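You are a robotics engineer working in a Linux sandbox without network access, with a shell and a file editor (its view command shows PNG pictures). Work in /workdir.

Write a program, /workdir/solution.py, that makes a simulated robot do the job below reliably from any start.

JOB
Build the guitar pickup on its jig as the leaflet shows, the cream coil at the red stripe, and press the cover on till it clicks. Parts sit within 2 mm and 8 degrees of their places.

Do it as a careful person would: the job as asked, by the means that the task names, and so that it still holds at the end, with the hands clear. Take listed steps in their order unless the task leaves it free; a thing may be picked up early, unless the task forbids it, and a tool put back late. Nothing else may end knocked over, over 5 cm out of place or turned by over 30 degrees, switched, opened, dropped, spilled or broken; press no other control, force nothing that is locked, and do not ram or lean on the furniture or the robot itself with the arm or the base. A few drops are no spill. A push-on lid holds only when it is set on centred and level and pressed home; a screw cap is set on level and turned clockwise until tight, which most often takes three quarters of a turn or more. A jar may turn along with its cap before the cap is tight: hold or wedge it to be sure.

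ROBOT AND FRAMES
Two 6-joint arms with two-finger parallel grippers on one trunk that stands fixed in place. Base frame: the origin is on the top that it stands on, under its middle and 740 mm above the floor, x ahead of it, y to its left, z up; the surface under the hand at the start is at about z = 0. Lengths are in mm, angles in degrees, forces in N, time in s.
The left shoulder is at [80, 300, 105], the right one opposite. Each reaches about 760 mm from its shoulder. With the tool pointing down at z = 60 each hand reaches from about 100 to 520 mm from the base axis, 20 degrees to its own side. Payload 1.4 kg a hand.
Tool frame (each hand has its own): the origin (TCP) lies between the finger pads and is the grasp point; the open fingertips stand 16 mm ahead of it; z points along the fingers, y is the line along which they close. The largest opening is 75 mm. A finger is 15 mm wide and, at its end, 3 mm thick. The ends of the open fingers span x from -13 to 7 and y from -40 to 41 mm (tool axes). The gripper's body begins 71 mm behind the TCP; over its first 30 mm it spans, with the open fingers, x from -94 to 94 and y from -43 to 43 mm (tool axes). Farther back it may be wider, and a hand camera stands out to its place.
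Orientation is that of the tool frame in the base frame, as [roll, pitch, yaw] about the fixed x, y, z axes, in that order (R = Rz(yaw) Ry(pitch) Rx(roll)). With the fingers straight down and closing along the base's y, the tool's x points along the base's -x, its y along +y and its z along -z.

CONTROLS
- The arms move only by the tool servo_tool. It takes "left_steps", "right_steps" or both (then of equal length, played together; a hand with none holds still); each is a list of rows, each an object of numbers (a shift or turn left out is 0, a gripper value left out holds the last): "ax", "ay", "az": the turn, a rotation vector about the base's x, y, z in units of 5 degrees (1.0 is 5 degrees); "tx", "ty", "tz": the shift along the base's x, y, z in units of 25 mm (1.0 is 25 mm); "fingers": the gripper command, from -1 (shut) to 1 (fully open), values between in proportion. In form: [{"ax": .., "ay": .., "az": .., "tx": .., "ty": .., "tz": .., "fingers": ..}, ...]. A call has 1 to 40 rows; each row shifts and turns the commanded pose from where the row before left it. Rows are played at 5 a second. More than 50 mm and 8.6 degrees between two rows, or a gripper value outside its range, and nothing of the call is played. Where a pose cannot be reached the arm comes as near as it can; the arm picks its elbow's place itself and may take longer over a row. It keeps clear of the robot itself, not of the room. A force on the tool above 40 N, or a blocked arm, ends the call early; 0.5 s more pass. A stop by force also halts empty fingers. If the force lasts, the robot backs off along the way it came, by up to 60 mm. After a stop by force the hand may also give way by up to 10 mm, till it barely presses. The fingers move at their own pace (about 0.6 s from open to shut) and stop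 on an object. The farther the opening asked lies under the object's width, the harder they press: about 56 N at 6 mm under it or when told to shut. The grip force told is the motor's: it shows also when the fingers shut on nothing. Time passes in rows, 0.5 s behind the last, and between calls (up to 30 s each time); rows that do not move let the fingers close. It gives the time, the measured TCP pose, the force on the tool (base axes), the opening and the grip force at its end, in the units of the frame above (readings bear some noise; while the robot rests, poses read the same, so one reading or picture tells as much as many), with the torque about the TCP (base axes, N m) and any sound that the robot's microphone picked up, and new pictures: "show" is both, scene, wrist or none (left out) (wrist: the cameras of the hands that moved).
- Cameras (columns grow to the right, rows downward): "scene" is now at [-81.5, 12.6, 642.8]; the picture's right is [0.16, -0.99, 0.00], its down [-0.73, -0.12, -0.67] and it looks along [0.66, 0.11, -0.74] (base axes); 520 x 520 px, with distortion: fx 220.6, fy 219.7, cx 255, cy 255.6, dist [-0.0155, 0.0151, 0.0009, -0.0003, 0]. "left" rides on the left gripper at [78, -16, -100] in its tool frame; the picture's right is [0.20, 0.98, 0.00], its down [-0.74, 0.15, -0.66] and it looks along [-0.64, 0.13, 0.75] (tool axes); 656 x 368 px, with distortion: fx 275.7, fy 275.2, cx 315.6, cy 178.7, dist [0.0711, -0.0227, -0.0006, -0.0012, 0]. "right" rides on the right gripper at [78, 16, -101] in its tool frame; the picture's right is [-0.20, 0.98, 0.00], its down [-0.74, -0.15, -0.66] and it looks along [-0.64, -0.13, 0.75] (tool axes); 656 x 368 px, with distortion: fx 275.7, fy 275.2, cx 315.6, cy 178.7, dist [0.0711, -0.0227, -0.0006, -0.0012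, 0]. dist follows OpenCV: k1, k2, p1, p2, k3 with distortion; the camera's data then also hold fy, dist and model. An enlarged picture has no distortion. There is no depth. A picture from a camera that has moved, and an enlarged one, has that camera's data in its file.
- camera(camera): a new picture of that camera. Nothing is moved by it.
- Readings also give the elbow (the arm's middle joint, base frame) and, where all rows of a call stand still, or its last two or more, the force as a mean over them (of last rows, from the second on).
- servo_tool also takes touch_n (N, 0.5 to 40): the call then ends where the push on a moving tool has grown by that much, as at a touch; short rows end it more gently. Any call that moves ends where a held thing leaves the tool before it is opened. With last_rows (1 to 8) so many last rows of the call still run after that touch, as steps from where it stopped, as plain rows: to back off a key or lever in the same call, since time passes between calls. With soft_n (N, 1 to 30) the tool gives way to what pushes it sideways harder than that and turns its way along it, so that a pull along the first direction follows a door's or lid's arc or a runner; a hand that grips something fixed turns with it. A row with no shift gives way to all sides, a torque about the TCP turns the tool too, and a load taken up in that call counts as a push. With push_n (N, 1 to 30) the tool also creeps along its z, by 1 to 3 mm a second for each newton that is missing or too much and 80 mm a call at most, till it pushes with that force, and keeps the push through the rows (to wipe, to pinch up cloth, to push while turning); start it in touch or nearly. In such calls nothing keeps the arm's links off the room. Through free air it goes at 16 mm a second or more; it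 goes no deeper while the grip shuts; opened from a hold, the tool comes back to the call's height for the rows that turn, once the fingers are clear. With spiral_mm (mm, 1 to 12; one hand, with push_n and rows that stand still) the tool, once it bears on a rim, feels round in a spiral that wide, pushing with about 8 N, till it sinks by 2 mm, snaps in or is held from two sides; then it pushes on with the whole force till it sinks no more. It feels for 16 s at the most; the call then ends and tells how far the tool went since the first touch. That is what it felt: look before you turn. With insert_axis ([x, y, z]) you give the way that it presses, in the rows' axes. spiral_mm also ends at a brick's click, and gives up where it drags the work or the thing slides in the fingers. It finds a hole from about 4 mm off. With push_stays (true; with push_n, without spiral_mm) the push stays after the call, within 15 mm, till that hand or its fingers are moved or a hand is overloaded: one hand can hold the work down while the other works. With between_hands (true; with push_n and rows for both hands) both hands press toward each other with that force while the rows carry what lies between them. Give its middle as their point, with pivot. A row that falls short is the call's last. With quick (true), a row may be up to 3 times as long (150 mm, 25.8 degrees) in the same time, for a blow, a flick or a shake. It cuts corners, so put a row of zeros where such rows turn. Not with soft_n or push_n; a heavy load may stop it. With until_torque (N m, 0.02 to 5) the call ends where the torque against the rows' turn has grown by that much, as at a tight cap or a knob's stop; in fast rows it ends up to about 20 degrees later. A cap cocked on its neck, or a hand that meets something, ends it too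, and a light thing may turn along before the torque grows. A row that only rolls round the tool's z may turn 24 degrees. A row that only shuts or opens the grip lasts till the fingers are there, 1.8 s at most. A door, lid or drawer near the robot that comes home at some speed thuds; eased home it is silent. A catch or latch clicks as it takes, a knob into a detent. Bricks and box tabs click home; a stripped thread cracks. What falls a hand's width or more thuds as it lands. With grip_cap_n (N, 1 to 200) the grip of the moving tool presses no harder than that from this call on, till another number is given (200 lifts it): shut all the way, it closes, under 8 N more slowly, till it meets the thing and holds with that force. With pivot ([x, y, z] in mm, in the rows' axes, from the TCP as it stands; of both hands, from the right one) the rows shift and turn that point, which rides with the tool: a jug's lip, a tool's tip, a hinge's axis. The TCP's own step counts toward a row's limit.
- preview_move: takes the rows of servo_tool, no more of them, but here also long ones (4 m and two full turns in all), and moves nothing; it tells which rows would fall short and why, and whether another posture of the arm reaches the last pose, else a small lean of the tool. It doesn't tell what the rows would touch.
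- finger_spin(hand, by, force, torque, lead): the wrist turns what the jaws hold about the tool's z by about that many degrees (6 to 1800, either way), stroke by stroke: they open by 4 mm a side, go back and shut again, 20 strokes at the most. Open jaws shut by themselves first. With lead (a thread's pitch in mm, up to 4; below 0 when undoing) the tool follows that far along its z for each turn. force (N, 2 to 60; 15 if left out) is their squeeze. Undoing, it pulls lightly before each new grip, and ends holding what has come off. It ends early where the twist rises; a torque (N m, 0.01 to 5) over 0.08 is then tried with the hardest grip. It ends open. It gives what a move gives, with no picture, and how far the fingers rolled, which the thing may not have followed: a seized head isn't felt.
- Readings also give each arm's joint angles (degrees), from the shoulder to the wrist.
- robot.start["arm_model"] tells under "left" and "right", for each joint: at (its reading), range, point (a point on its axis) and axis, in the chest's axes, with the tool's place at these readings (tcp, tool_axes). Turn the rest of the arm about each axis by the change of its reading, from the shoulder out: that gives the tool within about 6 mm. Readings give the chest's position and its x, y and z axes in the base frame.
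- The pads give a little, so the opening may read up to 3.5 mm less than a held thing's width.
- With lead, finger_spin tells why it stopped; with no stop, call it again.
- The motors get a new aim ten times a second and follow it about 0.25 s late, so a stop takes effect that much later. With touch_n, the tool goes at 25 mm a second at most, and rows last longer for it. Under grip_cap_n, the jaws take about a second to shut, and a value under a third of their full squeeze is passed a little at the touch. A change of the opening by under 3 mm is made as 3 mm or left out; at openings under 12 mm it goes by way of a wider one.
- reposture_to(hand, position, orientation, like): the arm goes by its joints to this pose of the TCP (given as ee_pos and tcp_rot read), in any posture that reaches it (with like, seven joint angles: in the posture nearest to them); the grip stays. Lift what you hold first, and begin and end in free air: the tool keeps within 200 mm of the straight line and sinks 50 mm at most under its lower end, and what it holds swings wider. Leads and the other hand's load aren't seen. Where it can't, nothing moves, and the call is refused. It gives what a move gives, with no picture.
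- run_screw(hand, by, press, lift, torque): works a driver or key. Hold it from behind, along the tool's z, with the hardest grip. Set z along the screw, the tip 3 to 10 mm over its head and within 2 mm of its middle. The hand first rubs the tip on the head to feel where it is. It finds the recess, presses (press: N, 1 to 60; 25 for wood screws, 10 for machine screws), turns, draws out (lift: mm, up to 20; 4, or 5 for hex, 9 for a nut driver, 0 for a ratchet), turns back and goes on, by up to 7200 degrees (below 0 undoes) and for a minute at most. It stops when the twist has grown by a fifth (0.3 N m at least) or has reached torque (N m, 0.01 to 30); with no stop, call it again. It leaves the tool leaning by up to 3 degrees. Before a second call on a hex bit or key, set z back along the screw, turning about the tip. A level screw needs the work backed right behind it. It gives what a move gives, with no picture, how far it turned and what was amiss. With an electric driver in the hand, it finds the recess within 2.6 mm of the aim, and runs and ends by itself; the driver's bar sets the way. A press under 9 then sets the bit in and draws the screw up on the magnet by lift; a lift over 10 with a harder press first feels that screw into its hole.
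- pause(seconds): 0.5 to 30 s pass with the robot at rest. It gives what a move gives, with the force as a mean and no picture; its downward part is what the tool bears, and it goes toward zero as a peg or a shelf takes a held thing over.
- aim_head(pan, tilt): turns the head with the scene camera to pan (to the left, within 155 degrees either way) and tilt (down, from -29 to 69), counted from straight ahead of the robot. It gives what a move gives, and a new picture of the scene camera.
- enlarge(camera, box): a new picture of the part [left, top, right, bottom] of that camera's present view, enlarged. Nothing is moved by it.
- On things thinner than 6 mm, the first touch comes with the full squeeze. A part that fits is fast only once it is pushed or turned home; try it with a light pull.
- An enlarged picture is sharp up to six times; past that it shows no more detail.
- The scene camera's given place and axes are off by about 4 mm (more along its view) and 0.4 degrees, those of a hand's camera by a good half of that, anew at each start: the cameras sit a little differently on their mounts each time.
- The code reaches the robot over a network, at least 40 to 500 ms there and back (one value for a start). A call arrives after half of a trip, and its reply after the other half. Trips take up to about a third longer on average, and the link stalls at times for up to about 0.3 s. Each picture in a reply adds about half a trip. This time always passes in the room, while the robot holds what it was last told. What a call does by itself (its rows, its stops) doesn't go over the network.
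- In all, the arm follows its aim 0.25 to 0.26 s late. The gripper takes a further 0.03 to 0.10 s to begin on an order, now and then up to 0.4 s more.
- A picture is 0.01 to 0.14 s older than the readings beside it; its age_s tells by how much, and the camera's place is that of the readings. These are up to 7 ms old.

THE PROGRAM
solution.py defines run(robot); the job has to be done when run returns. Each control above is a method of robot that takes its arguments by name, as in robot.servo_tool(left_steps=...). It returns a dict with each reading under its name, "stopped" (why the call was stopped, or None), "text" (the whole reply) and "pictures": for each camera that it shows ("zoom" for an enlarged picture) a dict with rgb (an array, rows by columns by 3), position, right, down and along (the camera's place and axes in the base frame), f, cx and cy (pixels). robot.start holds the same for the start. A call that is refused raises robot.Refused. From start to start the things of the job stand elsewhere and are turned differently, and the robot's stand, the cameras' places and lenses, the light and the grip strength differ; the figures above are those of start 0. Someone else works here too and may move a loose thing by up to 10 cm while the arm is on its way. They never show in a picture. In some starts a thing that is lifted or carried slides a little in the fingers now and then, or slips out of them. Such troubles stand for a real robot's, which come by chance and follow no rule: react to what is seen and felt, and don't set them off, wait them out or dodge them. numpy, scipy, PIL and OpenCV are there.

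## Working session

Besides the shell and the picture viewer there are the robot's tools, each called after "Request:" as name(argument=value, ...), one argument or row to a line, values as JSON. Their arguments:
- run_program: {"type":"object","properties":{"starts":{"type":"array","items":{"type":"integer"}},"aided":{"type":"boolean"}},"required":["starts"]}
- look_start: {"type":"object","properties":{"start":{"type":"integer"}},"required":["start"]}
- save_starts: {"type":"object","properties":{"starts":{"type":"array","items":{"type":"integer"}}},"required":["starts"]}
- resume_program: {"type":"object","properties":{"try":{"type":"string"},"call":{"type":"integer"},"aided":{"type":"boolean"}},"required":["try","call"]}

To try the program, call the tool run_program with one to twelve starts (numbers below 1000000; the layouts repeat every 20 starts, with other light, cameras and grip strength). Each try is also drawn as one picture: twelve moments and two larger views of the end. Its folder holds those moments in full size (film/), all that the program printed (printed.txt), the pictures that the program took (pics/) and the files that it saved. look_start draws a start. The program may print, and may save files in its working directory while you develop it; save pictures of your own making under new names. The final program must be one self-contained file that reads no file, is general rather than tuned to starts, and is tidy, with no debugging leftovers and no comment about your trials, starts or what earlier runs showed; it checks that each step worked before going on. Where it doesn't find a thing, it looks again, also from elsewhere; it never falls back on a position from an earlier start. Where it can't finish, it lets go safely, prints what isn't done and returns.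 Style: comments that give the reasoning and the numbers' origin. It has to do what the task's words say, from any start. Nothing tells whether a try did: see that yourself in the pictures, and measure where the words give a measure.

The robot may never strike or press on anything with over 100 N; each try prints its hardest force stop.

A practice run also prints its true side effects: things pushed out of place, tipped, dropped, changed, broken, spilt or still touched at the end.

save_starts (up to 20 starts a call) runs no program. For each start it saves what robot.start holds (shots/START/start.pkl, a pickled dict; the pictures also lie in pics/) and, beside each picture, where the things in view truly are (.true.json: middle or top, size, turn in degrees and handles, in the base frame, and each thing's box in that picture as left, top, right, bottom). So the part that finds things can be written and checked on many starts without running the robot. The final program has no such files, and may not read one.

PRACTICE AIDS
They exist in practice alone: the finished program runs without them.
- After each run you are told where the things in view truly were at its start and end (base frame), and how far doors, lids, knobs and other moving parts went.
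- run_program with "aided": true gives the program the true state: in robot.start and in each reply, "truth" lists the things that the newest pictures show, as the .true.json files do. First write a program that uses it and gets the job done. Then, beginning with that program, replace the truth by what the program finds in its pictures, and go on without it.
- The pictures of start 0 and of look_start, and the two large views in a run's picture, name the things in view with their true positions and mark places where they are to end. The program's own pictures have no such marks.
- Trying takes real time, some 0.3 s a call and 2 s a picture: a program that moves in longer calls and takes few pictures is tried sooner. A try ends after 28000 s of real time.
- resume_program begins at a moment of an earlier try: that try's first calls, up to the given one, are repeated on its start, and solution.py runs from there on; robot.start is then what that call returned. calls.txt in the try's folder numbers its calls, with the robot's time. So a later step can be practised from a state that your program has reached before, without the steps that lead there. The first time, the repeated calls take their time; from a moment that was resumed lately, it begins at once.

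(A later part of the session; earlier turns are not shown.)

```bash
cd /workdir; cat dev/src/g_find.py dev/src/h_table.py
```

```text
# ---------------------------------------------------------------- finding things

NEAR_CORNER, FAR_CORNER = np.array([60, -560]), np.array([540, 560])   # the table before both hands


def tiles_of(view):
    """Overlapping boxes, a sixth of the view wide, that cover the table."""
    X = np.array([(x, y, 0) for x, y in itertools.product(*np.linspace(NEAR_CORNER, FAR_CORNER, 40).T)])
    uv, w = view.pixel(X).clip(0, view.size), int(view.size[0] / 6) + 1

    def starts(values):
        return np.linspace(values.min(), values.max() - w, int(np.ceil((np.ptp(values) - 6) / (w - 6)))).astype(int).tolist()

    return [[left, top, left + w, top + w] for top in starts(uv[:, 1])
            for left in starts(uv[np.abs(uv[:, 1] - top - w / 2) < w / 2 + 1, 0])]


def overhead(views, scale=1.75):
    """Pictures taken from one place, joined and redrawn as if the camera looked straight down on the
    table, at scale pixels to the millimetre: as many as the scene camera has when enlarged six times."""
    eye = views[0].p
    size = np.round((FAR_CORNER - NEAR_CORNER)[::-1] * scale).astype(int)
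    f, c, R = scale * eye[2], (FAR_CORNER - eye[:2])[::-1] * scale, np.c_[-EY, -EX, -EZ]
    total = np.zeros((size[1], size[0], 4), np.float32)
    for view in views:
        H = matrix(view.f, view.c) @ view.T[:3, :3].T @ R @ np.linalg.inv(matrix(f, c))
        # Each picture fades out toward its border, so that seams make no edges.
        u, v = (np.minimum(np.arange(n), np.arange(n)[::-1]).clip(0, 25).astype(np.float32) for n in view.size)
        weighted = np.dstack([view.rgb, np.ones_like(view.rgb[..., 0])]) * np.outer(v, u)[..., None]
        total += cv2.warpPerspective(weighted, H, tuple(size), flags=cv2.INTER_CUBIC | cv2.WARP_INVERSE_MAP)
    top = View(dict(rgb=(total[..., :3] / np.maximum(total[..., 3:], 1)).round().clip(0, 255), f=f, cx=c[0], cy=c[1],
                    position=eye, right=R[:, 0], down=R[:, 1], along=R[:, 2]))
    top.foreign = grown(np.pad(total[2:-2, 2:-2, 3] < 1, 2, constant_values=True), 4)
    return top


def matrix(f, c):
    return np.array([[f, 0, c[0]], [0, f, c[1]], [0, 0, 1]])


def grown(mask, by):
    return cv2.dilate(mask.astype(np.uint8), cv2.getStructuringElement(cv2.MORPH_ELLIPSE, (2 * int(by) + 1,) * 2))


def blobs(mask, least):
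    """The pixels (column, row) of each connected part of the mask with more than least of them, largest first."""
    n, labels, stats, _ = cv2.connectedComponentsWithStats(mask.astype(np.uint8))
    area = stats[:, cv2.CC_STAT_AREA]
    return [np.argwhere(labels == k)[:, ::-1] for k in np.argsort(-area) if k and area[k] > least]


class Relief:
    """How high the table is covered, in cells of 1 mm."""

    def __init__(self, bodies=()):
        self.heights = np.zeros(FAR_CORNER - NEAR_CORNER, np.float32)
        tops = [carry(body.T, corners) for body in bodies for _, _, corners in body.shape.solids]
        for X in sorted(tops, key=lambda X: X[:, 2].max()):
            self.cover(X, X[:, 2].max())
        # What stands right at a wall is not to count as standing on it.
        self.heights = cv2.erode(self.heights, np.ones((3, 3)))
        for board in (body for body in bodies if body.shape is POLE_BOARD.shape):
            for x, y in RACK_HOLES:
                self.cover(carry(board.T, circle(3.6, 0, x, y)), BOARD_TOP)

    def cover(self, X, height):
        outline = cv2.convexHull(np.round((X[:, :2] - NEAR_CORNER)[:, ::-1]).astype(np.int32))
        cv2.fillConvexPoly(self.heights, outline, float(height))

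    def over(self, X):
        """The points' heights over what lies under them."""
        cell = np.round(X[..., :2] - NEAR_CORNER).astype(int).clip(0, np.array(self.heights.shape) - 1)
        return X[..., 2] - self.heights[cell[..., 0], cell[..., 1]]

    gap = over

    def landings(self, body, eye):
        """The poses along the line of sight at which the body rests on something, the highest first."""
        X = body.skin()
        way = (eye - body.p) / (eye - body.p)[2]
        lifts = np.arange(56, -0.1, -0.5) - X[:, 2].min()
        gaps = self.over(X + lifts[:, None, None] * way).min(1)
        runs = itertools.groupby(range(len(gaps)), lambda k: abs(gaps[k]) < 0.8)
        best = [min(run, key=lambda k: abs(gaps[k])) for close, run in runs if close]
        return [nudged(body.T, np.r_[(lifts[k] - gaps[k]) * way, 0, 0, 0]) for k in best]

    def bears(self, body):
        """Whether the body's middle lies over or between the places where it touches something; a tilted
        body needs a prop as well."""
        X = body.skin()
        slack = 0.6 + 0.06 * body.shape.radius   # what an error of 3.5 degrees makes
        touching = np.min([self.over(X + d) for d in circle(2.5, 0, n=6)], axis=0) < slack
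        if not touching.any() or not lies_flat(body.T) and np.ptp(X[touching, 2]) < slack + 1:
            return False
        hull = cv2.convexHull(X[touching, :2].astype(np.float32))
        return cv2.pointPolygonTest(hull, tuple(body.p[:2].tolist()), True) > -slack / 2


CHANCE = 0.3   # how well a model's edges are confirmed in clutter where the thing is not


def unexplained(view, shrink, known, blind=()):
    """The view's maps without the edges of the known things, and empty where no part can be."""
    maps = view.maps(shrink, blind)
    known = [body for body in known if view.shows(body)]
    masks = np.zeros((8,) + maps.shape[1:], np.uint8)
    for body in known:
        E = body.shape.edges[seen_rows(view, body, [(other, 0.2) for other in known], 3000)]
        ends = [view.pixel(carry(body.T, E[:, :3] + k * body.shape.step / 2 * E[:, 3:6])) for k in SIGNS]
        for _, _, corners in body.shape.solids:
            hull = cv2.convexHull(view.pixel(carry(body.T, corners)).astype(np.float32))[:, 0]
            ends = np.r_[ends[0], hull], np.r_[ends[1], np.roll(hull, 1, 0)]
        way = way_of((ends[1] - ends[0])[:, ::-1] * [1, -1])
        lines = np.round((np.stack(ends, 1).clip(-9999, 9999) + 0.5) / shrink - 0.5).astype(np.int32)
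        for k, mask in enumerate(masks):
            cv2.polylines(mask, lines[(way - k + 1) % 8 < 3], False, 1, int(np.clip(2 * view.scale(body.p) / shrink, 3, 7)))
    maps[:8] = np.where(masks, np.minimum(maps[:8], CHANCE), maps[:8])
    maps[:, cv2.resize(view.foreign, maps.shape[:0:-1], interpolation=cv2.INTER_NEAREST) > 0] = 0
    return maps


def sightings(view, maps, shrink, shape, turns, cells, reach):
    """Rough poses with one of these turns, the best first, at which the maps show the shape within reach
    mm of the cells."""
    out, body = [], Body(np.eye(4), shape)
    for centre in cells:
        r = reach * view.scale(centre)
        scores = []
        for R in turns:
            body.T = pose(R, centre)
            X, which, weight = template(view, [body], (), 70, -r)
            scores.append(shift_scores(maps, view.pixel(X), which, weight, r, shrink))
        scores = np.array(scores)
        for score, u, v in peaks(scores.max(0), 60, 0.2):
            p = view.on_level(view.pixel(centre) + shrink * (np.array([u, v]) - scores.shape[1] // 2), centre[2])
            out.append((score, pose(turns[scores[:, v, u].argmax()], p)))
    kept = []
    for score, T in sorted(out, key=lambda sighting: -sighting[0]):
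        # One thing makes many peaks: the best three stand for it.
        apart = norm(np.reshape([other[:3, 3] for other in kept], (-1, 3)) - T[:3, 3])
        if apart.min(initial=99) > 2.5 and (apart < 1.3 * shape.radius).sum() < 3:
            kept.append(T)
    return kept


def lies_flat(T):
    return np.abs(T[2, :3]).max() > np.cos(np.radians(3))


def levelled(R):
    """R, tipped till the axis that is nearest to upright is quite so."""
    up = R[:, np.abs(R[2]).argmax()]
    up = up * np.sign(up[2])
    return turn(unit(cross(up, EZ)) * angle(up, EZ)) @ R


def streak(view, maps, shrink, pole, screens):
    """A pole's side mirrors the room as stripes along it, which can outshine its outline. Gives how well (0 to 1)
    such stripes fill the pole and end round it, and the pose within 2.5 mm at which they do so best."""
    axis = pole.T[:3, 2]
    across = cross(axis, unit(view.p - pole.p))
    along, aside = np.array(list(itertools.product(np.arange(-12, 13, 1.5), (-4.5, -3.6, -2, -1, 0, 1, 2, 3.6, 4.5)))).T
    X = pole.p + np.outer(along, axis) + np.outer(aside, unit(across))
    clear, middle = ~hidden(view, X, screens) & view.sees(X), np.abs(aside) < 3
    zones = [clear & zone for zone in (middle & (np.abs(along) < 8), ~middle, middle & (along > 10), middle & (along < -10))]
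    if norm(across) < 0.6 or zones[0].sum() < 15:
        return 0.0, pole.T
    way = way_of(np.diff(view.pixel([pole.p, pole.p + axis]), axis=0)[:, ::-1] * [1, -1]).repeat(len(X))
    within, *around = (shift_scores(maps, view.pixel(X[zone]), way, np.ones(zone.sum()), 2.5 * view.scale(pole.p), shrink)
                       for zone in zones if zone.any())
    score, u, v = peaks(within - np.max(around, axis=0), 1, -2)[0]
    uv = view.pixel(pole.p) + shrink * (np.array([u, v]) - len(within) // 2)
    return score, pose(pole.T[:3, :3], view.on_level(uv, pole.p[2]))


def judge(view, maps, shrink, thing, relief, screens):
    """Fits a roughly placed thing, lets it come to rest, and notes how sure (0 to 1) the sighting is."""
    flat = lies_flat(thing.T)
    cov = spread(2, 0.2 if flat else 8, 4, 0.3)
    Fit({thing: cov}, [(view, thing, ())], (5, 4, 3, 2.5) if flat else (7, 6, 5, 4, 3, 2.5))
    best = 0.0, thing.T
    for thing.T in relief.landings(thing, view.p):
        fit = Fit({thing: cov}, [(view, thing, screens)], (3, 2.5, 2))
        X, which, weight = template(view, [thing], screens, 200)
        # Any straight edge confirms one side of a thing, so the weaker side counts twice.
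        left = (X - thing.p) @ cross(thing.T[:3, thing.kind.half.argmax()], thing.p - view.p) > 0
        sides = [shift_scores(maps, view.pixel(X[side]), which[side], weight[side], 0, shrink).item() for side in (left, ~left)]
        fresh = (sum(sides) + min(sides)) / 3
        if thing.kind is POLE and abs(thing.T[2, 2]) < 0.5:
            stripes, T = streak(view, maps, shrink, thing, screens)
            log('     streak %.2f %.2f' % (fresh, stripes)) if os.environ.get('V') else 0  #D
            # A highlight may lie 2 mm off the middle, so a fair outline tells the place better.
            fresh, thing.T = max(fresh, stripes), T if stripes > fresh + 0.25 else thing.T
        # What is hidden tells little either way. Lying poles and tilted things are rarer, and have
        # more ways to fit by chance.
        sure = CHANCE + ((fit.share[thing] + 2 * fresh) / 3 - CHANCE) * share_in_sight(view, thing, screens) ** 0.5
        sure -= 0.2 * (not relief.bears(thing))
        sure -= 0.03 * (not flat) if thing.kind is not POLE else 0.09 if not flat else 0.05 * (abs(thing.T[2, 2]) < 0.5)
        log('     ', thing.p, thing.T[2, :3], '%.2f %.2f %.2f' % (fit.share[thing], fresh, share_in_sight(view, thing, screens)), relief.bears(thing), '%.2f' % sure) if os.environ.get('V') else 0  #D
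        best = max(best, (sure, thing.T), key=lambda b: b[0])
    thing.sure, thing.T = best
    thing.cov = spread(2.5, 0.7, 3, 0.4) if flat else spread(3, 5, 4, 2)
    thing.colour = colour_of(view, thing, screens)


def colour_of(view, thing, screens=()):
    """The colour of a coil, a pole or a bar, or "other" where it has none that its kind comes in."""
    def shown(X):
        X = carry(thing.T, X)
        clear = ~hidden(view, X, [screen for screen in screens if screen[0] is not thing])
        return view.colours(view.pixel(X[clear] if clear.any() else X))

    if thing.kind is BOBBIN:
        # A cream flange is about as bright as the brightest things in a picture, and has a yellowness of 0.3.
        # A black one is a fifth as bright but for glare, which is white.
        rgb = np.median(shown(stadium(60, 11.5, 5.6 * np.sign((view.p - thing.p) @ thing.T[:3, 2]))), axis=0)
        value = rgb.mean() / np.percentile(view.image[::8, ::8].mean(2), 92)
        thing.value = value  #D
        return "cream" if value > 0.5 and tints(rgb)[1] > 0.14 else "black"
    if thing.kind is POLE:
        # Gold has a yellowness over 1 but for its highlights; silver has 0.5 at most, where it mirrors wood.
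        up = thing.T[2, 2]
        rgb = shown(circle(1.0, 9 * np.sign(up), n=8) if abs(up) > 0.7 else np.vstack([circle(1.4, z, n=6) for z in range(-7, 8)]))
        value = np.percentile(tints(rgb)[1], 70)
        thing.value = value  #D
        return "gold" if value > 0.66 else "silver" if value > -0.15 else "other"
    if thing.kind in (MAGNET, SPACER):
        a, b = tints(np.median(shown(np.outer(np.linspace(-25, 25, 25), EX)), axis=0))
        return "grey" if max(abs(a), abs(b)) < 0.24 else "wood" if 0.1 < a < 0.48 and 0.24 < b < 0.72 else "other"
    return None


def filling(view, seat, screens):
    """The colour of the pole in the seat's hole, or None where it is hidden or shows the coil's dark copper."""
    X = carry(seat.T, np.r_[circle(0.6, 8.5, n=4), circle(1.4, 8.5, n=10)])
    X = X[view.sees(X) & ~hidden(view, X, screens)]
    if len(X) < 9:
        return None
    rgb = np.median(view.colours(view.pixel(X)), axis=0)
    a, b = tints(rgb)
    log('   filling %.2f %.2f %.2f' % (a, b, rgb.mean() / np.percentile(view.image[::8, ::8].mean(2), 92)))  #D
    # Copper has a redness over 0.8 and as much yellowness; gold has twice as much yellowness as redness.
    return None if a > 0.35 and a > 0.65 * b or rgb.mean() < 12 else "gold" if b > 0.55 else "silver"


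LIKELY, DOUBTFUL = 0.45, 0.35   # how sure a sighting is that counts as a thing, or is worth a closer look


def detect(view, kind, cells, reach, known, most, clutter, blind=(), expected=()):
    """Up to most things of that kind near the cells, the surest first. The expected poses are tried first."""
    shrink = max(1, round(np.median([view.scale(c) for c in cells]) * (0.55 if kind is POLE else 1.1)))
    maps, relief = unexplained(view, shrink, known, blind), Relief(known)
    screens = [(body, 0.2) for body in list(known) + list(blind) if view.shows(body)]
    found = []

    def weigh(poses):
        for thing in (Thing(kind, T) for T in poses):
            judge(view, maps, shrink, thing, relief, screens)
            # A plug's pin looks like a pole, but has its plug at one end; the tray's and the leaflet's lines
            # look like a bar.
            ends = carry(thing.T, np.outer(np.linspace(-16, 16, 9), EZ)) * [1, 1, 0]
            false = kind is POLE and clutter.over(ends).min() < 0 or np.mean(clutter.over(thing.skin() * [1, 1, 0]) < -20) > 0.3
            if thing.sure > DOUBTFUL and thing.colour in kind.colours and not false:
                found.append(thing)

    weigh(expected)
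    for turns in kind.rests if sum(thing.sure > 0.6 for thing in found) < most else ():
        weigh(sightings(view, maps, shrink, kind.shape, turns, cells, reach)[:3 * most + 3])
    out, taken = [], view.cover((), 2)
    for thing in sorted(found, key=lambda thing: -thing.sure):
        mask = view.cover([thing], 2)
        if len(out) < most and (mask & taken).sum() < 0.2 * mask.sum():
            out.append(thing)
            taken |= grown(mask, 1)
    return out


def find_fixtures(top, before, seated):
    """The jig and the two boards, or None. They lie flat on the table, which also sets the camera's height
    and tilt. Where they were before is tried first."""
    maps, out, screens = top.maps(5), [], [(part, 0.2) for part in seated]
    cells = [np.array([300, y, 0.0]) for y in (-345, -115, 115, 345)]

    def fits(thing):
        return agreement(top, [thing], screens, seek(top, thing, spread(5, 0.01, 4, 0.01), [thing], screens)) > 0.5

    for k, kind in enumerate((JIG, POLE_BOARD, COIL_BOARD)):
        thing = Thing(kind, before[k].T if before else at(), steady=True)
        if not (before and fits(thing)):
            thing.T = (sightings(top, maps, 5, kind.shape, kind.rests[0], cells, 150) + [at()])[0]
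            if not fits(thing):
                return None
        out.append(thing)
        maps[:, top.cover([thing], 5) > 0] = 0
    free = {thing: spread(3, 0.01, 2, 0.01) for thing in out} | {top: spread(0.01, 0.4, 0.01, 5)}
    fit = Fit(free, [(top, thing, screens) for thing in out], (4, 3, 2.5, 2, 2))
    log('fixtures', shares(fit), offset(top.T, top.told))  #D
    return out


def find_leaflet(view):
    """The leaflet as a slab: the brightest large patch, whose lower edge stands on the table."""
    light = view.image.min(2)
    X = view.on_level(np.moveaxis(np.indices(light.shape)[::-1], 0, -1), 0)
    ahead = (X[..., 0] > 300) & (np.abs(X[..., 1]) < 0.5 * X[..., 0] + 250) & (X[..., 0] < 1400)
    for uv in blobs(ahead & (light > 0.8 * np.percentile(light[ahead], 93)), 2000)[:1]:
        hull = view.on_level(cv2.convexHull(uv.astype(np.int32))[:, 0], 0)
        a, b = (hull[(hull[:, 0] + k * hull[:, 1] / 2).argmin()] for k in SIGNS)
        # It is 420 by 297 mm and leans back by 25 degrees; a little less is on the safe side.
        foot, head = (rect(60, norm(b - a) + 8, z, x=27 + 0.42 * z) for z in (0, 280))
        return [Body(at(*(a + b) / 2, np.degrees(np.arctan2(*(b - a)[[1, 0]])) - 90), Shape(9).body(foot, head, weight=0))]
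    return []


def find_clutter(top, fixtures, leaflets):
    """The leads (9 mm high) and the tray (26 mm): long patches of strong red, blue or yellow. The table
    behind the leaflet's foot counts like the tray."""
    a, b = tints(top.image)
    relief, scale = Relief(), top.scale(np.zeros(3))
    mask = np.zeros(a.shape, np.float32)
    free = (top.foreign | grown(top.cover(fixtures), 3)) == 0
    # Gold and copper are yellow too, but no part is over 90 mm long.
    for colour, least in ((a - b > 0.7, 30), (b < -0.35, 30), ((b > 1.0) & (a < 0.5), 100)):
        colour &= free
        for uv in blobs(grown(colour, 4 * scale), 300 * scale ** 2):
            if max(cv2.minAreaRect(uv.astype(np.float32))[1]) > least * scale:
                uv = uv[colour[uv[:, 1], uv[:, 0]]]
                mask[uv[:, 1], uv[:, 0]] = 26 if len(uv) > 3000 * scale ** 2 else 9
    # The tray is filled in where other things lie in it.
    mask[cv2.morphologyEx((mask > 20).astype(np.uint8), cv2.MORPH_CLOSE, np.ones((61, 61))) > 0] = 26
    top.foreign |= grown(mask > 0, 2.5 * scale)
    cells = np.moveaxis(np.indices(relief.heights.shape), 0, -1) + NEAR_CORNER
    relief.heights = top.colours(top.pixel(np.dstack([cells, relief.heights])), cv2.dilate(mask, np.ones((9, 9))))[..., 0]
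    for leaflet in leaflets:
        relief.cover(carry(leaflet.T, rect(300, 440, 0, x=143)), 26)
    return relief


def robot_bases():
    """Each arm's foot plate and column, with room for its upper arm."""
    shape = Shape(9).block(80, 200, 0, 10, weight=0).body(circle(48, 0, n=10), circle(48, 135, n=10), weight=0)
    return [Body(at(60, 300 * side), shape) for side in SIGNS]


def upper_arms():
    return [Body(at(65, 318 * side), Shape(9).body(circle(40, 90, n=10), circle(40, 400, n=10), weight=0)) for side in SIGNS]


def cells_round(p, rings):
    """The middles of 100 mm squares on the table, in so many rings round that place."""
    steps = 100 * np.arange(-rings, rings + 1)
    cells = [np.array([p[0] + x, p[1] + y, 15]) for x in steps for y in steps]
    return [c for c in sorted(cells, key=lambda c: norm(c - p)) if np.all((c[:2] > NEAR_CORNER + 30) & (c[:2] < FAR_CORNER - 30))]
# ---------------------------------------------------------------- what is known of the table

# The coil board's blocks hold the baseplate, the magnet and the spacers at these places on it.
HOLDERS = {BASEPLATE: [at(-40, 45, 28.8)], MAGNET: [at(45, 45, 23)], SPACER: [at(45, -5, 23), at(45, -50, 23)]}


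class Table:
    """The fixtures, the seats, the loose parts, and the walls and the clutter that are not to be touched.
    empty has the sightings that a closer look has not confirmed."""

    def __init__(self):
        self.fixtures, self.seats, self.loose, self.walls, self.empty = [], [], [], [], []
        self.clutter = Relief()

    def seated(self):
        return [seat.part for seat in self.seats if seat.part]

    def things(self):
        return self.fixtures + self.seated() + [part for part in self.loose if part.sure > LIKELY]

    def resting(self, but=()):
        return [thing for thing in self.things() if thing.carrier is None and thing not in but]

    def bodies(self):
        """All that stands in a hand's way."""
        return self.resting() + self.walls + [self.clutter]

    def neighbours(self, part):
        """The loose parts within 12 mm of this one, the nearest first."""
        gaps = {other: other.gap(part.skin()).min() for other in self.loose if other is not part and other.sure > LIKELY}
        return sorted((other for other in gaps if gaps[other] < 12), key=gaps.get)

    def strike(self, part):
        self.loose.remove(part)
        self.empty.append(part.p)

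    def board_of(self, kind):
        return self.fixtures[1 if kind in (POLE, COVER) else 2]

    def map(self, wide, top, lacking=None):
        """Takes all anew from the scene camera's pictures. Parts are sought round their boards, and those of
        the lacking kind all over the table. Tells whether the jig and the boards were found."""
        found = find_fixtures(top, self.fixtures, self.seated())
        if found is None:
            return False
        if not self.fixtures:
            self.fixtures, self.seats = found, seats_on(found[0])
        for old, new in zip(self.fixtures, found):
            if norm(new.corners() - old.corners()).max() > 2:
                shift = new.T @ inv(old.T)
                log('FIXTURE MOVED', offset(new.T, old.T))  #D
                for thing in [old] + self.seated() * (old.kind is JIG):
                    thing.T = shift @ thing.T
        leaflets = find_leaflet(wide)
        self.walls = leaflets + robot_bases()
        top.foreign |= grown(top.cover(self.walls + upper_arms()), 3)
        self.clutter = find_clutter(top, self.fixtures, leaflets)
        before, self.loose = self.loose, []
        for kind in (BASEPLATE, MAGNET, SPACER, BOBBIN, COVER, POLE):
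            most = sum(seat.kind is kind and not seat.part for seat in self.seats)
            board = self.board_of(kind)
            expected = [board.T @ T for T in HOLDERS.get(kind, ())] or [part.T for part in before if part.kind is kind]
            cells = cells_round(board.p, 3 if kind is lacking else 1)
            if most:
                extra = 2 * (kind is POLE) + 2 * (kind is lacking)
                parts = detect(top, kind, cells, 55, self.resting(), most + extra, self.clutter, (), expected)
                for part in parts[:most] if kind is not POLE else ():
                    part.sure = max(part.sure, LIKELY + 0.01)   # a big part is in the way even if poorly seen
                self.loose += [part for part in parts if all(norm(part.p - p) > 4 for p in self.empty)]
        log('MAP', ' '.join('%s%s%.2f' % (nm(p)[:2], (p.colour or ' ')[0], p.sure) for p in self.loose))  #D
        snap(top, self.things()[3:], ())  #D
        return True

    def candidates(self, seat):
        """The loose parts that may be for this seat: the likely ones or else the doubtful, the surest first.
        Far from both its board and the jig, a sighting counts less."""
        def merit(part):
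            away = min(norm(part.p - fixture.p) for fixture in (self.fixtures[0], self.board_of(part.kind)))
            return part.sure + part.checked + (part.colour == seat.colour) - max(0, away - 150) / 200

        parts = sorted((part for part in self.loose if part.sure > DOUBTFUL and seat.takes(part)), key=merit)[::-1]
        return [part for part in parts if part.sure > LIKELY] or parts

    def open_seats(self, name):
        return [seat for seat in self.seats if seat.name == name and not seat.part]

    def intruders(self):
        """The loose parts that lie on the pickup or against it, the highest first."""
        back = inv(self.fixtures[0].T)
        parts = [part for part in self.loose if part.sure > LIKELY and
                 np.all(np.abs(carry(back, part.skin()) - 50 * EZ) < (45, 24, 27), axis=1).any()]
        return sorted(parts, key=lambda part: -part.p[2])

    def accept(self, part, seat):
        """Counts the part as seated if it sits in this seat or in one like it; tells whether it does."""
        for like in self.open_seats(seat.name):
            if like.takes(part) and like.holds(part):
                self.loose.remove(part)
                part.cov, like.part = spread(0.4, 0.2, 0.5, 0.1), part
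                if part.kind is POLE:
                    part.T = like.T
                return True
        return False

    def revise(self, view, kind, place, reach, blind):
        """Searches a hand's picture for things of that kind round the place. Each one found takes over from
        the nearest one known; gives those that were found."""
        old = [part for part in self.loose if part.kind is kind and norm((part.p - place)[:2]) < reach + kind.shape.radius]
        seen = []
        for new in detect(view, kind, [place], reach, self.resting(old), 4 if kind is POLE else max(1, len(old)),
                          self.clutter, blind, [part.T for part in old]):
            if new.sure > LIKELY:
                near = [part for part in old if part not in seen and norm((part.p - new.p)[:2]) < 6 + kind.shape.radius]
                part = min(near, key=lambda part: norm(part.p - new.p)) if near else new
                # Of the poses that look the same, the one nearest to the old keeps a chosen grip valid.
                part.T = min((new.T @ T for T in kind.alike), key=lambda T: norm(offset(T, part.T)[3:]))
                part.sure, part.cov, part.checked = new.sure, new.cov, True
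                if kind is not BOBBIN or abs(part.T[2, 2]) > 0.7:   # a coil on its side hardly shows its flanges
                    part.colour = new.colour
                self.loose += [part] * (part is new)
                seen.append(part)
        return seen

    def spare_places(self, part):
        """Poses, with costs, on free and level ground near the jig in which the part lies more as its seat
        needs it. It may be let go tipped by 0.7 of the angle at which it would balance, and then drops flat."""
        heights = np.maximum(Relief(self.resting([part]) + self.walls).heights, self.clutter.heights)
        r, jig, spots = int(part.shape.radius + 20), self.fixtures[0], []
        grid = np.array(list(itertools.product(range(150, 400, 10), range(-330, 331, 10))))
        for p in grid[np.argsort(norm(grid - jig.p[:2] + [80, 0]))]:
            i, j = p - NEAR_CORNER
            ground = heights[i - r:i + r, j - r:j + r]
            if len(spots) < 3 and np.ptp(ground) < 0.5 and ground.max() < 14 and all(norm(p - s[:2]) > 60 for s in spots):
                spots.append(np.r_[p, ground.max()])
        present = levelled(part.T[:3, :3])
        most = min(42, 0.7 * np.degrees(np.arctan2(*part.kind.half[1:])))
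        faces = [(90, 0), (0, 2)] if part.kind is POLE else \
            [(0, 0)] + [(k * tip, cost) for tip, cost in ((most / 2, 0.5), (most, 1.2), (90, 8)) for k in SIGNS]
        turns = [(turn([0, 0, yaw_of(jig.T) + yaw]) @ turn([tip, 0, 0]), cost + abs(yaw) / 90)
                 for tip, cost in faces for yaw in (0, 45, -45, 90)] + [(present, 11)]
        return sorted(((pose(R, spot + (0.3 - (part.shape.corners @ R[2]).min()) * EZ), cost + 0.5 * k)
                       for k, spot in enumerate(spots) for R, cost in turns), key=lambda goal: goal[1])
```

```bash
cd /workdir; sed -n 1,330p dev/src/i_job.py
```

```text
# ---------------------------------------------------------------- the work

SAFE = 72.0     # travelling height of the hand's lowest point: the finished pickup stands 51 mm high
PATIENCE = 2700   # seconds after which the job is given up: three times what it takes
PARKED = np.array([-75.0, 0, 100, 80, 90, 0])   # folded, and swung outward
# The joints that may take up an error, the finest first: the wrist's have short levers and little play.
TEAMS = ([YAW], [PITCH], [PITCH, YAW], [PITCH, YAW, ROLL], [ELBOW, PITCH, YAW, ROLL], [BASE, PITCH, YAW, ROLL],
         [BASE, ELBOW, PITCH, YAW, ROLL])


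class Impasse(Exception):
    """There is no way to go on."""


class Course:
    """A frame that rides on the tool and the frame in the room that it is to meet, both from poses().

    span is the lever with which an error in yaw counts, 0 for a round thing."""

    def __init__(self, arm, poses, span):
        self.arm, self.poses, self.span = arm, poses, span

    def height(self):
        link, goal = self.poses()
        return (self.arm.T @ link)[2, 3] - goal[2, 3]

    def rise(self):
        link, goal = self.poses()
        q = self.arm.q + self.arm.bias
        end = self.arm.solve(goal @ inv(link), q)
        return self.arm.rise(q if end is None else end, link)

    def crossing(self, height):
        """The true joint angles at which the way down passes that height over the goal."""
        link, goal = self.poses()
        q, v = self.arm.q + self.arm.bias, self.rise()
        for _ in range(3):
            q = q - v * ((self.arm.chain(q)[0] @ link)[2, 3] - goal[2, 3] - height)
        return q

    def go(self, height, **how):
        """A short way is left to the shoulder alone: it mends the shoulder's own slip, along the same arc."""
        dq = self.crossing(height) - self.arm.q - self.arm.bias
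        if abs(self.height() - height) < 3.5 and not dq[ELBOW]:
            dq[PITCH] = 0
        self.arm.nudge(dq, together=True, **how)

    def correction(self, aim, play, slant):
        """(miss, joint steps that mend it). The miss is 1 at play mm aside or slant degrees of tilt."""
        link, goal = self.poses()
        T, J = self.arm.chain(self.crossing(aim))
        J = np.r_[J[:3] + np.radians(cross(J[3:].T, T[:3, :3] @ link[:3, 3])).T, J[3:]]
        along = J @ self.rise()
        W = np.array([1 / play, 1 / play, 0, 1 / slant, 1 / slant, np.radians(self.span) / play])
        e = offset(goal, T @ link)
        if not self.span:
            e[3:] = np.degrees(cross((T @ link)[:3, 2], goal[:3, 2]))
        A, b = W[:, None] * (J - np.outer(along, J[2]) / along[2]), W * e
        for team in TEAMS:
            dq = np.zeros(6)
            dq[team] = np.linalg.solve(A[:, team].T @ A[:, team] + 0.01 * np.eye(len(team)), A[:, team].T @ b)
            left = b - A @ dq
            if norm(left[[0, 1, 5]]) < 0.55 and norm(left[3:5]) < 0.85:
                break
        miss = max(norm(b[[0, 1, 5]]), norm(b[3:5]))
        log('   error', e[[0, 1, 3, 4, 5]], 'h %.1f miss %.2f' % (self.height(), miss))  #D
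        return miss, np.where(np.abs(dq) * norm(A.T) > 0.15, dq, 0)


class Job:
    def __init__(self, robot):
        self.robot, self.table = robot, Table()
        self.arms = [Arm(robot, hand) for hand in ("left", "right")]
        self.view, self.screens, self.stale, self.failed, self.astray = None, [], True, [], None

    # ------------------------------------------------------------ looking

    def survey(self, lacking=None):
        """Maps the table with the scene camera, from another head pose if the first doesn't show it."""
        for arm in self.arms:
            self.park(arm)
        for pan, tilt in ((0, 60), (12, 52), (-12, 66)):
            wide = View(self.robot.aim_head(pan=pan, tilt=tilt)["pictures"]["scene"])
            top = overhead([View(self.robot.enlarge(camera="scene", box=box)["pictures"]["zoom"])
                            for box in tiles_of(wide)])
            dump('survey', self, wide, top)  #D
            if self.table.map(wide, top, lacking):
                self.stale = False
                return
        raise Impasse("the jig and the two boards are not in sight")

    def look(self, arm, points=None, least=0, near=(), sought=None):
        """Takes a picture round the points, or a wide one, and corrects the held part, the arm and the
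        near things by it. A sought thing, whose place is less sure, is searched for in it."""
        view = self.view = arm.picture(points, least)
        shown = [thing for thing in self.table.things() if view.shows(thing)]
        screens = self.screens = [(body, 0.7) for body in arm.fingers + [arm.palm]] + [(thing, 0.2) for thing in shown]
        state = freeze(self, arm, view, near, sought)  #D
        if arm.held:
            self.look_in_hand(arm, view, screens)
        plate = self.table.seats[0]
        if plate.part in near:   # the jig's pins hold it within 0.5 mm, but its parallel edges could let the fit creep
            plate.part.T = plate.T
        marks = [thing for thing in shown if thing.steady] + list(near)
        # A board's corner alone leaves the distance open; the size of big parts settles it.
        extras = [thing for thing in shown if points is None and thing.carrier is None and thing not in marks
                  and thing.kind in (BASEPLATE, BOBBIN, COVER) and view.sees(thing.p)][:3]
        free = {thing: thing.cov for thing in list(near) + extras}
        priors, cov = {body: body.T for body in [arm, *shown, *near]}, arm.J @ arm.doubt @ arm.J.T
        for wider in (1, 6, None):
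            if wider is None:
                snap(view, marks, screens, state, fit)  #D
                raise Trouble("the jig or a board is not where it was")
            fit = seek(view, arm, wider * cov, marks + extras, screens, free)
            # A true fit confirms 0.6 to 0.9 of the fixtures' edges.
            if sum(fit.count[thing] * (fit.share[thing] - 0.42) for thing in marks if thing.steady) > -4:
                break
            log('   POOR', shares(fit))  #D
            for body, T in priors.items():
                body.T = T
        if sought:
            prior = sought.T
            seek(view, sought, sought.cov + spread(1.5, 0.5), [sought], screens)
            fit = Fit({arm: cov, sought: sought.cov} | free, [(view, body, screens) for body in marks + [sought]],
                      (4, 3, 2.5, 2), priors | {sought: prior})
        before = arm.bias  #D
        arm.trust(fit.cov[arm])
        log('   look', least, 'dbias', arm.bias - before, shares(fit), 'sd', np.sqrt(np.diag(fit.cov[arm]))[:3])  #D
        if points is None: log('   bias', arm.hand, arm.q.round(), arm.bias)  #D
        snap(view, list(fit.count) + ([arm.held] if arm.held else []), screens, state, fit)  #D
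        for thing in extras:
            thing.T = priors[thing]
        if points is None:   # a wide picture can mistake edges that lie 2 mm apart
            arm.doubt += np.eye(6) * 0.25 ** 2
        return fit

    def look_in_hand(self, arm, view, screens):
        """Fits the held part close to where it was taken; where that fits worse than before, it has slid."""
        part, R = arm.held, both(arm.T[:3, :3])
        tight, loose = (R @ np.diag(np.square(sd)) @ R.T
                        for sd in ([0.2, 0.15, 0.25, 1.0, 1.5, 1.0], [2.0, 0.3, 3.0, 2.0, 9.0, 2.0]))
        fit = Fit({part: tight}, [(view, part, screens)], priors={part: arm.T @ arm.taken})
        share, link = fit.share[part], part.link
        log('   held', offset(part.link, arm.taken), round(share, 2), int(fit.count[part]))  #D
        if share < 0.8 * part.share:
            fit = seek(view, part, loose, [part], screens)
            log('   slid?', offset(part.link, arm.taken), round(fit.share[part], 2), int(fit.count[part]))  #D
            if fit.share[part] > share + (0.2 if part.kind is POLE else 0.08):
                log('   SLID')  #D
                arm.taken, part.share = part.link, fit.share[part]
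            else:
                part.link = link

    def refine(self, arm, part):
        """Takes a close picture of the part; tells whether a big one is in it about where it was thought."""
        before = part.T
        fit = self.look(arm, part.p + circle(part.shape.radius + 14, 0), 280, sought=None if part.kind is POLE else part)
        if fit.share[part] > 0.55:
            part.checked, part.sure = True, 1.0
            log('  found', nm(part), offset(part.T, before), round(fit.share[part], 2))  #D
        else:
            part.T = before
        return fit.share[part] > 0.55

    def confirm(self, arm, part):
        """Finds the part anew with the camera of the hand that hovers over it, and the big parts beside it,
        which the fingers have to pass. One that isn't there is struck off the map, unless it has been seen
        from close by and is now half hidden."""
        self.look(arm)
        for other in self.table.neighbours(part):
            if other.kind is not POLE and not other.checked and self.view.sees(other.p, 30):
                self.refine(arm, other)
        if self.refine(arm, part):
            return True
        before = part.T  #D
        dump('inspect', self, arm, part)  #D
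        seen = self.table.revise(self.view, part.kind, part.p, 25, arm.fingers + [arm.palm])
        log('  revised', part in seen, offset(part.T, before), [(p.colour, round(p.sure, 2), round(getattr(p, 'value', 0), 2)) for p in seen])  #D
        snap(self.view, seen, ())  #D
        if part in seen or part.checked and share_in_sight(self.view, part, self.screens) < 0.65:
            return True
        self.table.strike(part)
        return False

    def locate(self, part, seat):
        """Fits the part to the last picture: in the seat, or else standing out of it or tipped. Tells whether
        it is there in one of these ways."""
        screens = [screen for screen in self.screens if screen[0] is not part]
        if part.kind is POLE:
            starts = [(raised(seat.T, h), spread(0.15, 0.7, 1, 0.8)) for h in (0, 2.5, 5, 7.5, 10, 12.5)]
        else:
            tips = [(k * roll, 0, 0) for roll in (8, 18) for k in SIGNS] + [(0, k * pitch, 0) for pitch in (3, 7) for k in SIGNS]
            starts = [(seat.T, spread(0.5, 0.7, 1, 0.3))]
            for T in (seat.T @ pose(turn(tip)) for tip in tips):
                sunk = part.shape.corners[:, 2].min() - (part.shape.corners @ T[2, :3]).min()
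                starts.append((raised(T, sunk), spread(1.2, 5, 2, 1)))
        results = []
        for part.T, cov in starts:
            share = Fit({part: cov}, [(self.view, part, screens)], (5, 4, 3, 2.5, 2)).share[part]
            log('     locate', offset(part.T, seat.T), round(share, 2))  #D
            # A part that is askew has more ways to fit by chance.
            results.append((share + 0.07 * (not results), share, part.T))
        _, share, part.T = max(results, key=lambda result: result[0])
        part.cov = spread(0.7, 2, 1.5, 0.5)
        snap(self.view, [part], self.screens)  #D
        log('  PLACED', offset(part.T, seat.T), round(share, 2))  #D
        if part.kind is POLE and (seat.holds(part) or share < 0.55):
            # Of a seated pole little more shows than of the hole's own rim, so its colour has to tell.
            part.T = seat.T
            return filling(self.view, seat, screens) == seat.colour
        return share > 0.5 and seat.colour in (None, colour_of(self.view, part, screens))

    def inspect(self, seat):
        """Looks at the pickup from above for a part that has gone astray, and may have fallen on it or into place."""
        arm = self.hover(seat.T[:3, 3])
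        if arm is None:
            return
        self.look(arm, None, 0, seat.supports())
        self.look(arm, carry(self.table.fixtures[0].T, rect(130, 90, 40)), 200, seat.supports())
        dump('astray', self, arm, seat)  #D
        for like in self.table.open_seats(seat.name):
            part = Thing(seat.kind, like.T)
            part.colour, part.checked = seat.colour, True
            if self.locate(part, like):
                self.table.loose = [other for other in self.table.loose
                                    if other.kind is not part.kind or norm(other.p - part.p) > 10] + [part]
                self.table.accept(part, like)
                return
        self.table.revise(self.view, seat.kind, seat.T[:3, 3], 50, arm.fingers + [arm.palm])

    def sweep(self, seat, cells):
        """Searches these squares with the hands' cameras."""
        for cell in cells:
            arm = self.hover(cell)
            if arm:
                self.look(arm)
                self.look(arm, cell + circle(70, 0), 300)
                dump('sweep', self, arm, cell)  #D
                seen = self.table.revise(self.view, seat.kind, cell, 55, arm.fingers + [arm.palm])
                log('SWEEP', cell, [(p.colour, p.p, round(p.sure, 2)) for p in seen])  #D
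                if any(seat.takes(part) for part in seen):
                    return False
        return True

    # ------------------------------------------------------------ moving

    def outline(self, arm, opening=None):
        """Points on the hand and on what it holds, in tool axes."""
        X = hand_points(max(arm.opening, opening or 0))[0]
        return np.r_[X, carry(arm.held.link, arm.held.shape.corners)] if arm.held else X

    def lifted(self, arm, q, X):
        """These joint angles, with the hand raised till its lowest point is at the travelling height."""
        for _ in range(12):
            lack = SAFE - carry(arm.chain(q)[0], X)[:, 2].min()
            if lack < 1:
                break
            q = q + min(lack, 15) * arm.rise(q)
        return q

    def travel(self, arm, goal, opening=None, then=()):
        """Goes up and over, to the travelling height above these true joint angles. Where the leaflet or the
        robot is in the way, the arm folds for the swing."""
        for other in self.arms:
            if other is not arm and not then:
                self.park(other)
        X = self.outline(arm, opening)
        a, b = self.lifted(arm, arm.q + arm.bias, X), self.lifted(arm, goal, X)

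        def room(q):
            return min(clearance(carry(arm.chain(q)[0], X), self.table.walls).min(), arm.room(q))

        ways = []
        for fold in (0, 0.3, 0.6, 1):
            c, d = (q + fold * (PARKED - q) * [0, 1, 1, 1, 0, 0] for q in (a, b))
            over = [self.lifted(arm, q, X) for q in np.linspace(c, d, 9)]
            ways.append((min(room(q) for q in over), over[::2]))
            if ways[-1][0] > min(11, room(a) - 1, room(b) - 1):
                break
        if fold: log('FOLDED', [round(way[0]) for way in ways])  #D
        arm.follow([a, *max(ways, key=lambda way: way[0])[1], b, *then], opening)

    def park(self, arm):
        """Folds the arm and swings it outward, out of the scene camera's and the other arm's way."""
        if np.abs(arm.q - PARKED).max() > 10:
            self.travel(arm, np.r_[arm.q[BASE], PARKED[1:]], then=[PARKED])

    def hover(self, place):
        """Brings the nearest hand that gets there over the place, open, for a look. Gives its arm, or None."""
        X = hand_points(OPEN)[0]
        for arm in sorted(self.arms, key=lambda arm: norm(arm.points[BASE] - place)):
            out = (place - arm.points[BASE]) * [1, 1, 0]
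            for lean, back in ((0, 0), (15, 20), (-20, -15), (25, 60), (-30, -40)):
                T = pose(tool_down(np.degrees(np.arctan2(out[1], out[0])), lean),
                         place * [1, 1, 0] - back * unit(out) + (SAFE + TIP + 4) * EZ)
                q = arm.posture(T)
                if q is not None and q[ELBOW] > 14 and min(arm.room(q), clearance(carry(T, X), self.table.walls).min()) > 11:
                    self.travel(arm, q, OPEN)
                    return arm
        return None

    def steer(self, course, hover, aim, play, slant, look):
        """Brings the course's way down true, hover mm over its goal. The readings guide the joints, but
        only a picture ends it. Gives up where a big miss does not shrink."""
        arm, blind, misses = course.arm, 1, []
        for _ in range(40):
            miss, dq = course.correction(aim, play, slant)
            height = course.height()
            placed = -1.5 < height - hover < 3.5
            if blind and (miss * play < 2.5 and placed or blind > 2):
                look()
                blind = 0
                continue
            if miss < 1 and placed:
                return True
            misses.append(miss * play)
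            if len(misses) > 4 and min(misses[-4:]) > max(5, 0.7 * misses[-5]):
                break
            blind += 1
            # The elbow raises or lowers the hand by 5 mm a degree, so it needs room underneath.
            room = 6 if dq[ELBOW] or miss * play > 4 else 0
            if height < hover - 1.5 + room / 2 or miss < 1:
                course.go(hover + 0.5 + room)
            else:
                climb = hover + 0.5 + room - height - arm.J[2] @ dq
                arm.nudge(dq + course.rise() * climb * (not -2.5 - room < climb < 1.5))
        return False

    def settle(self, course, height, within):
        """Goes to that height. The shoulder sticks and slips by 1.5 mm, so a long way is aimed short."""
```

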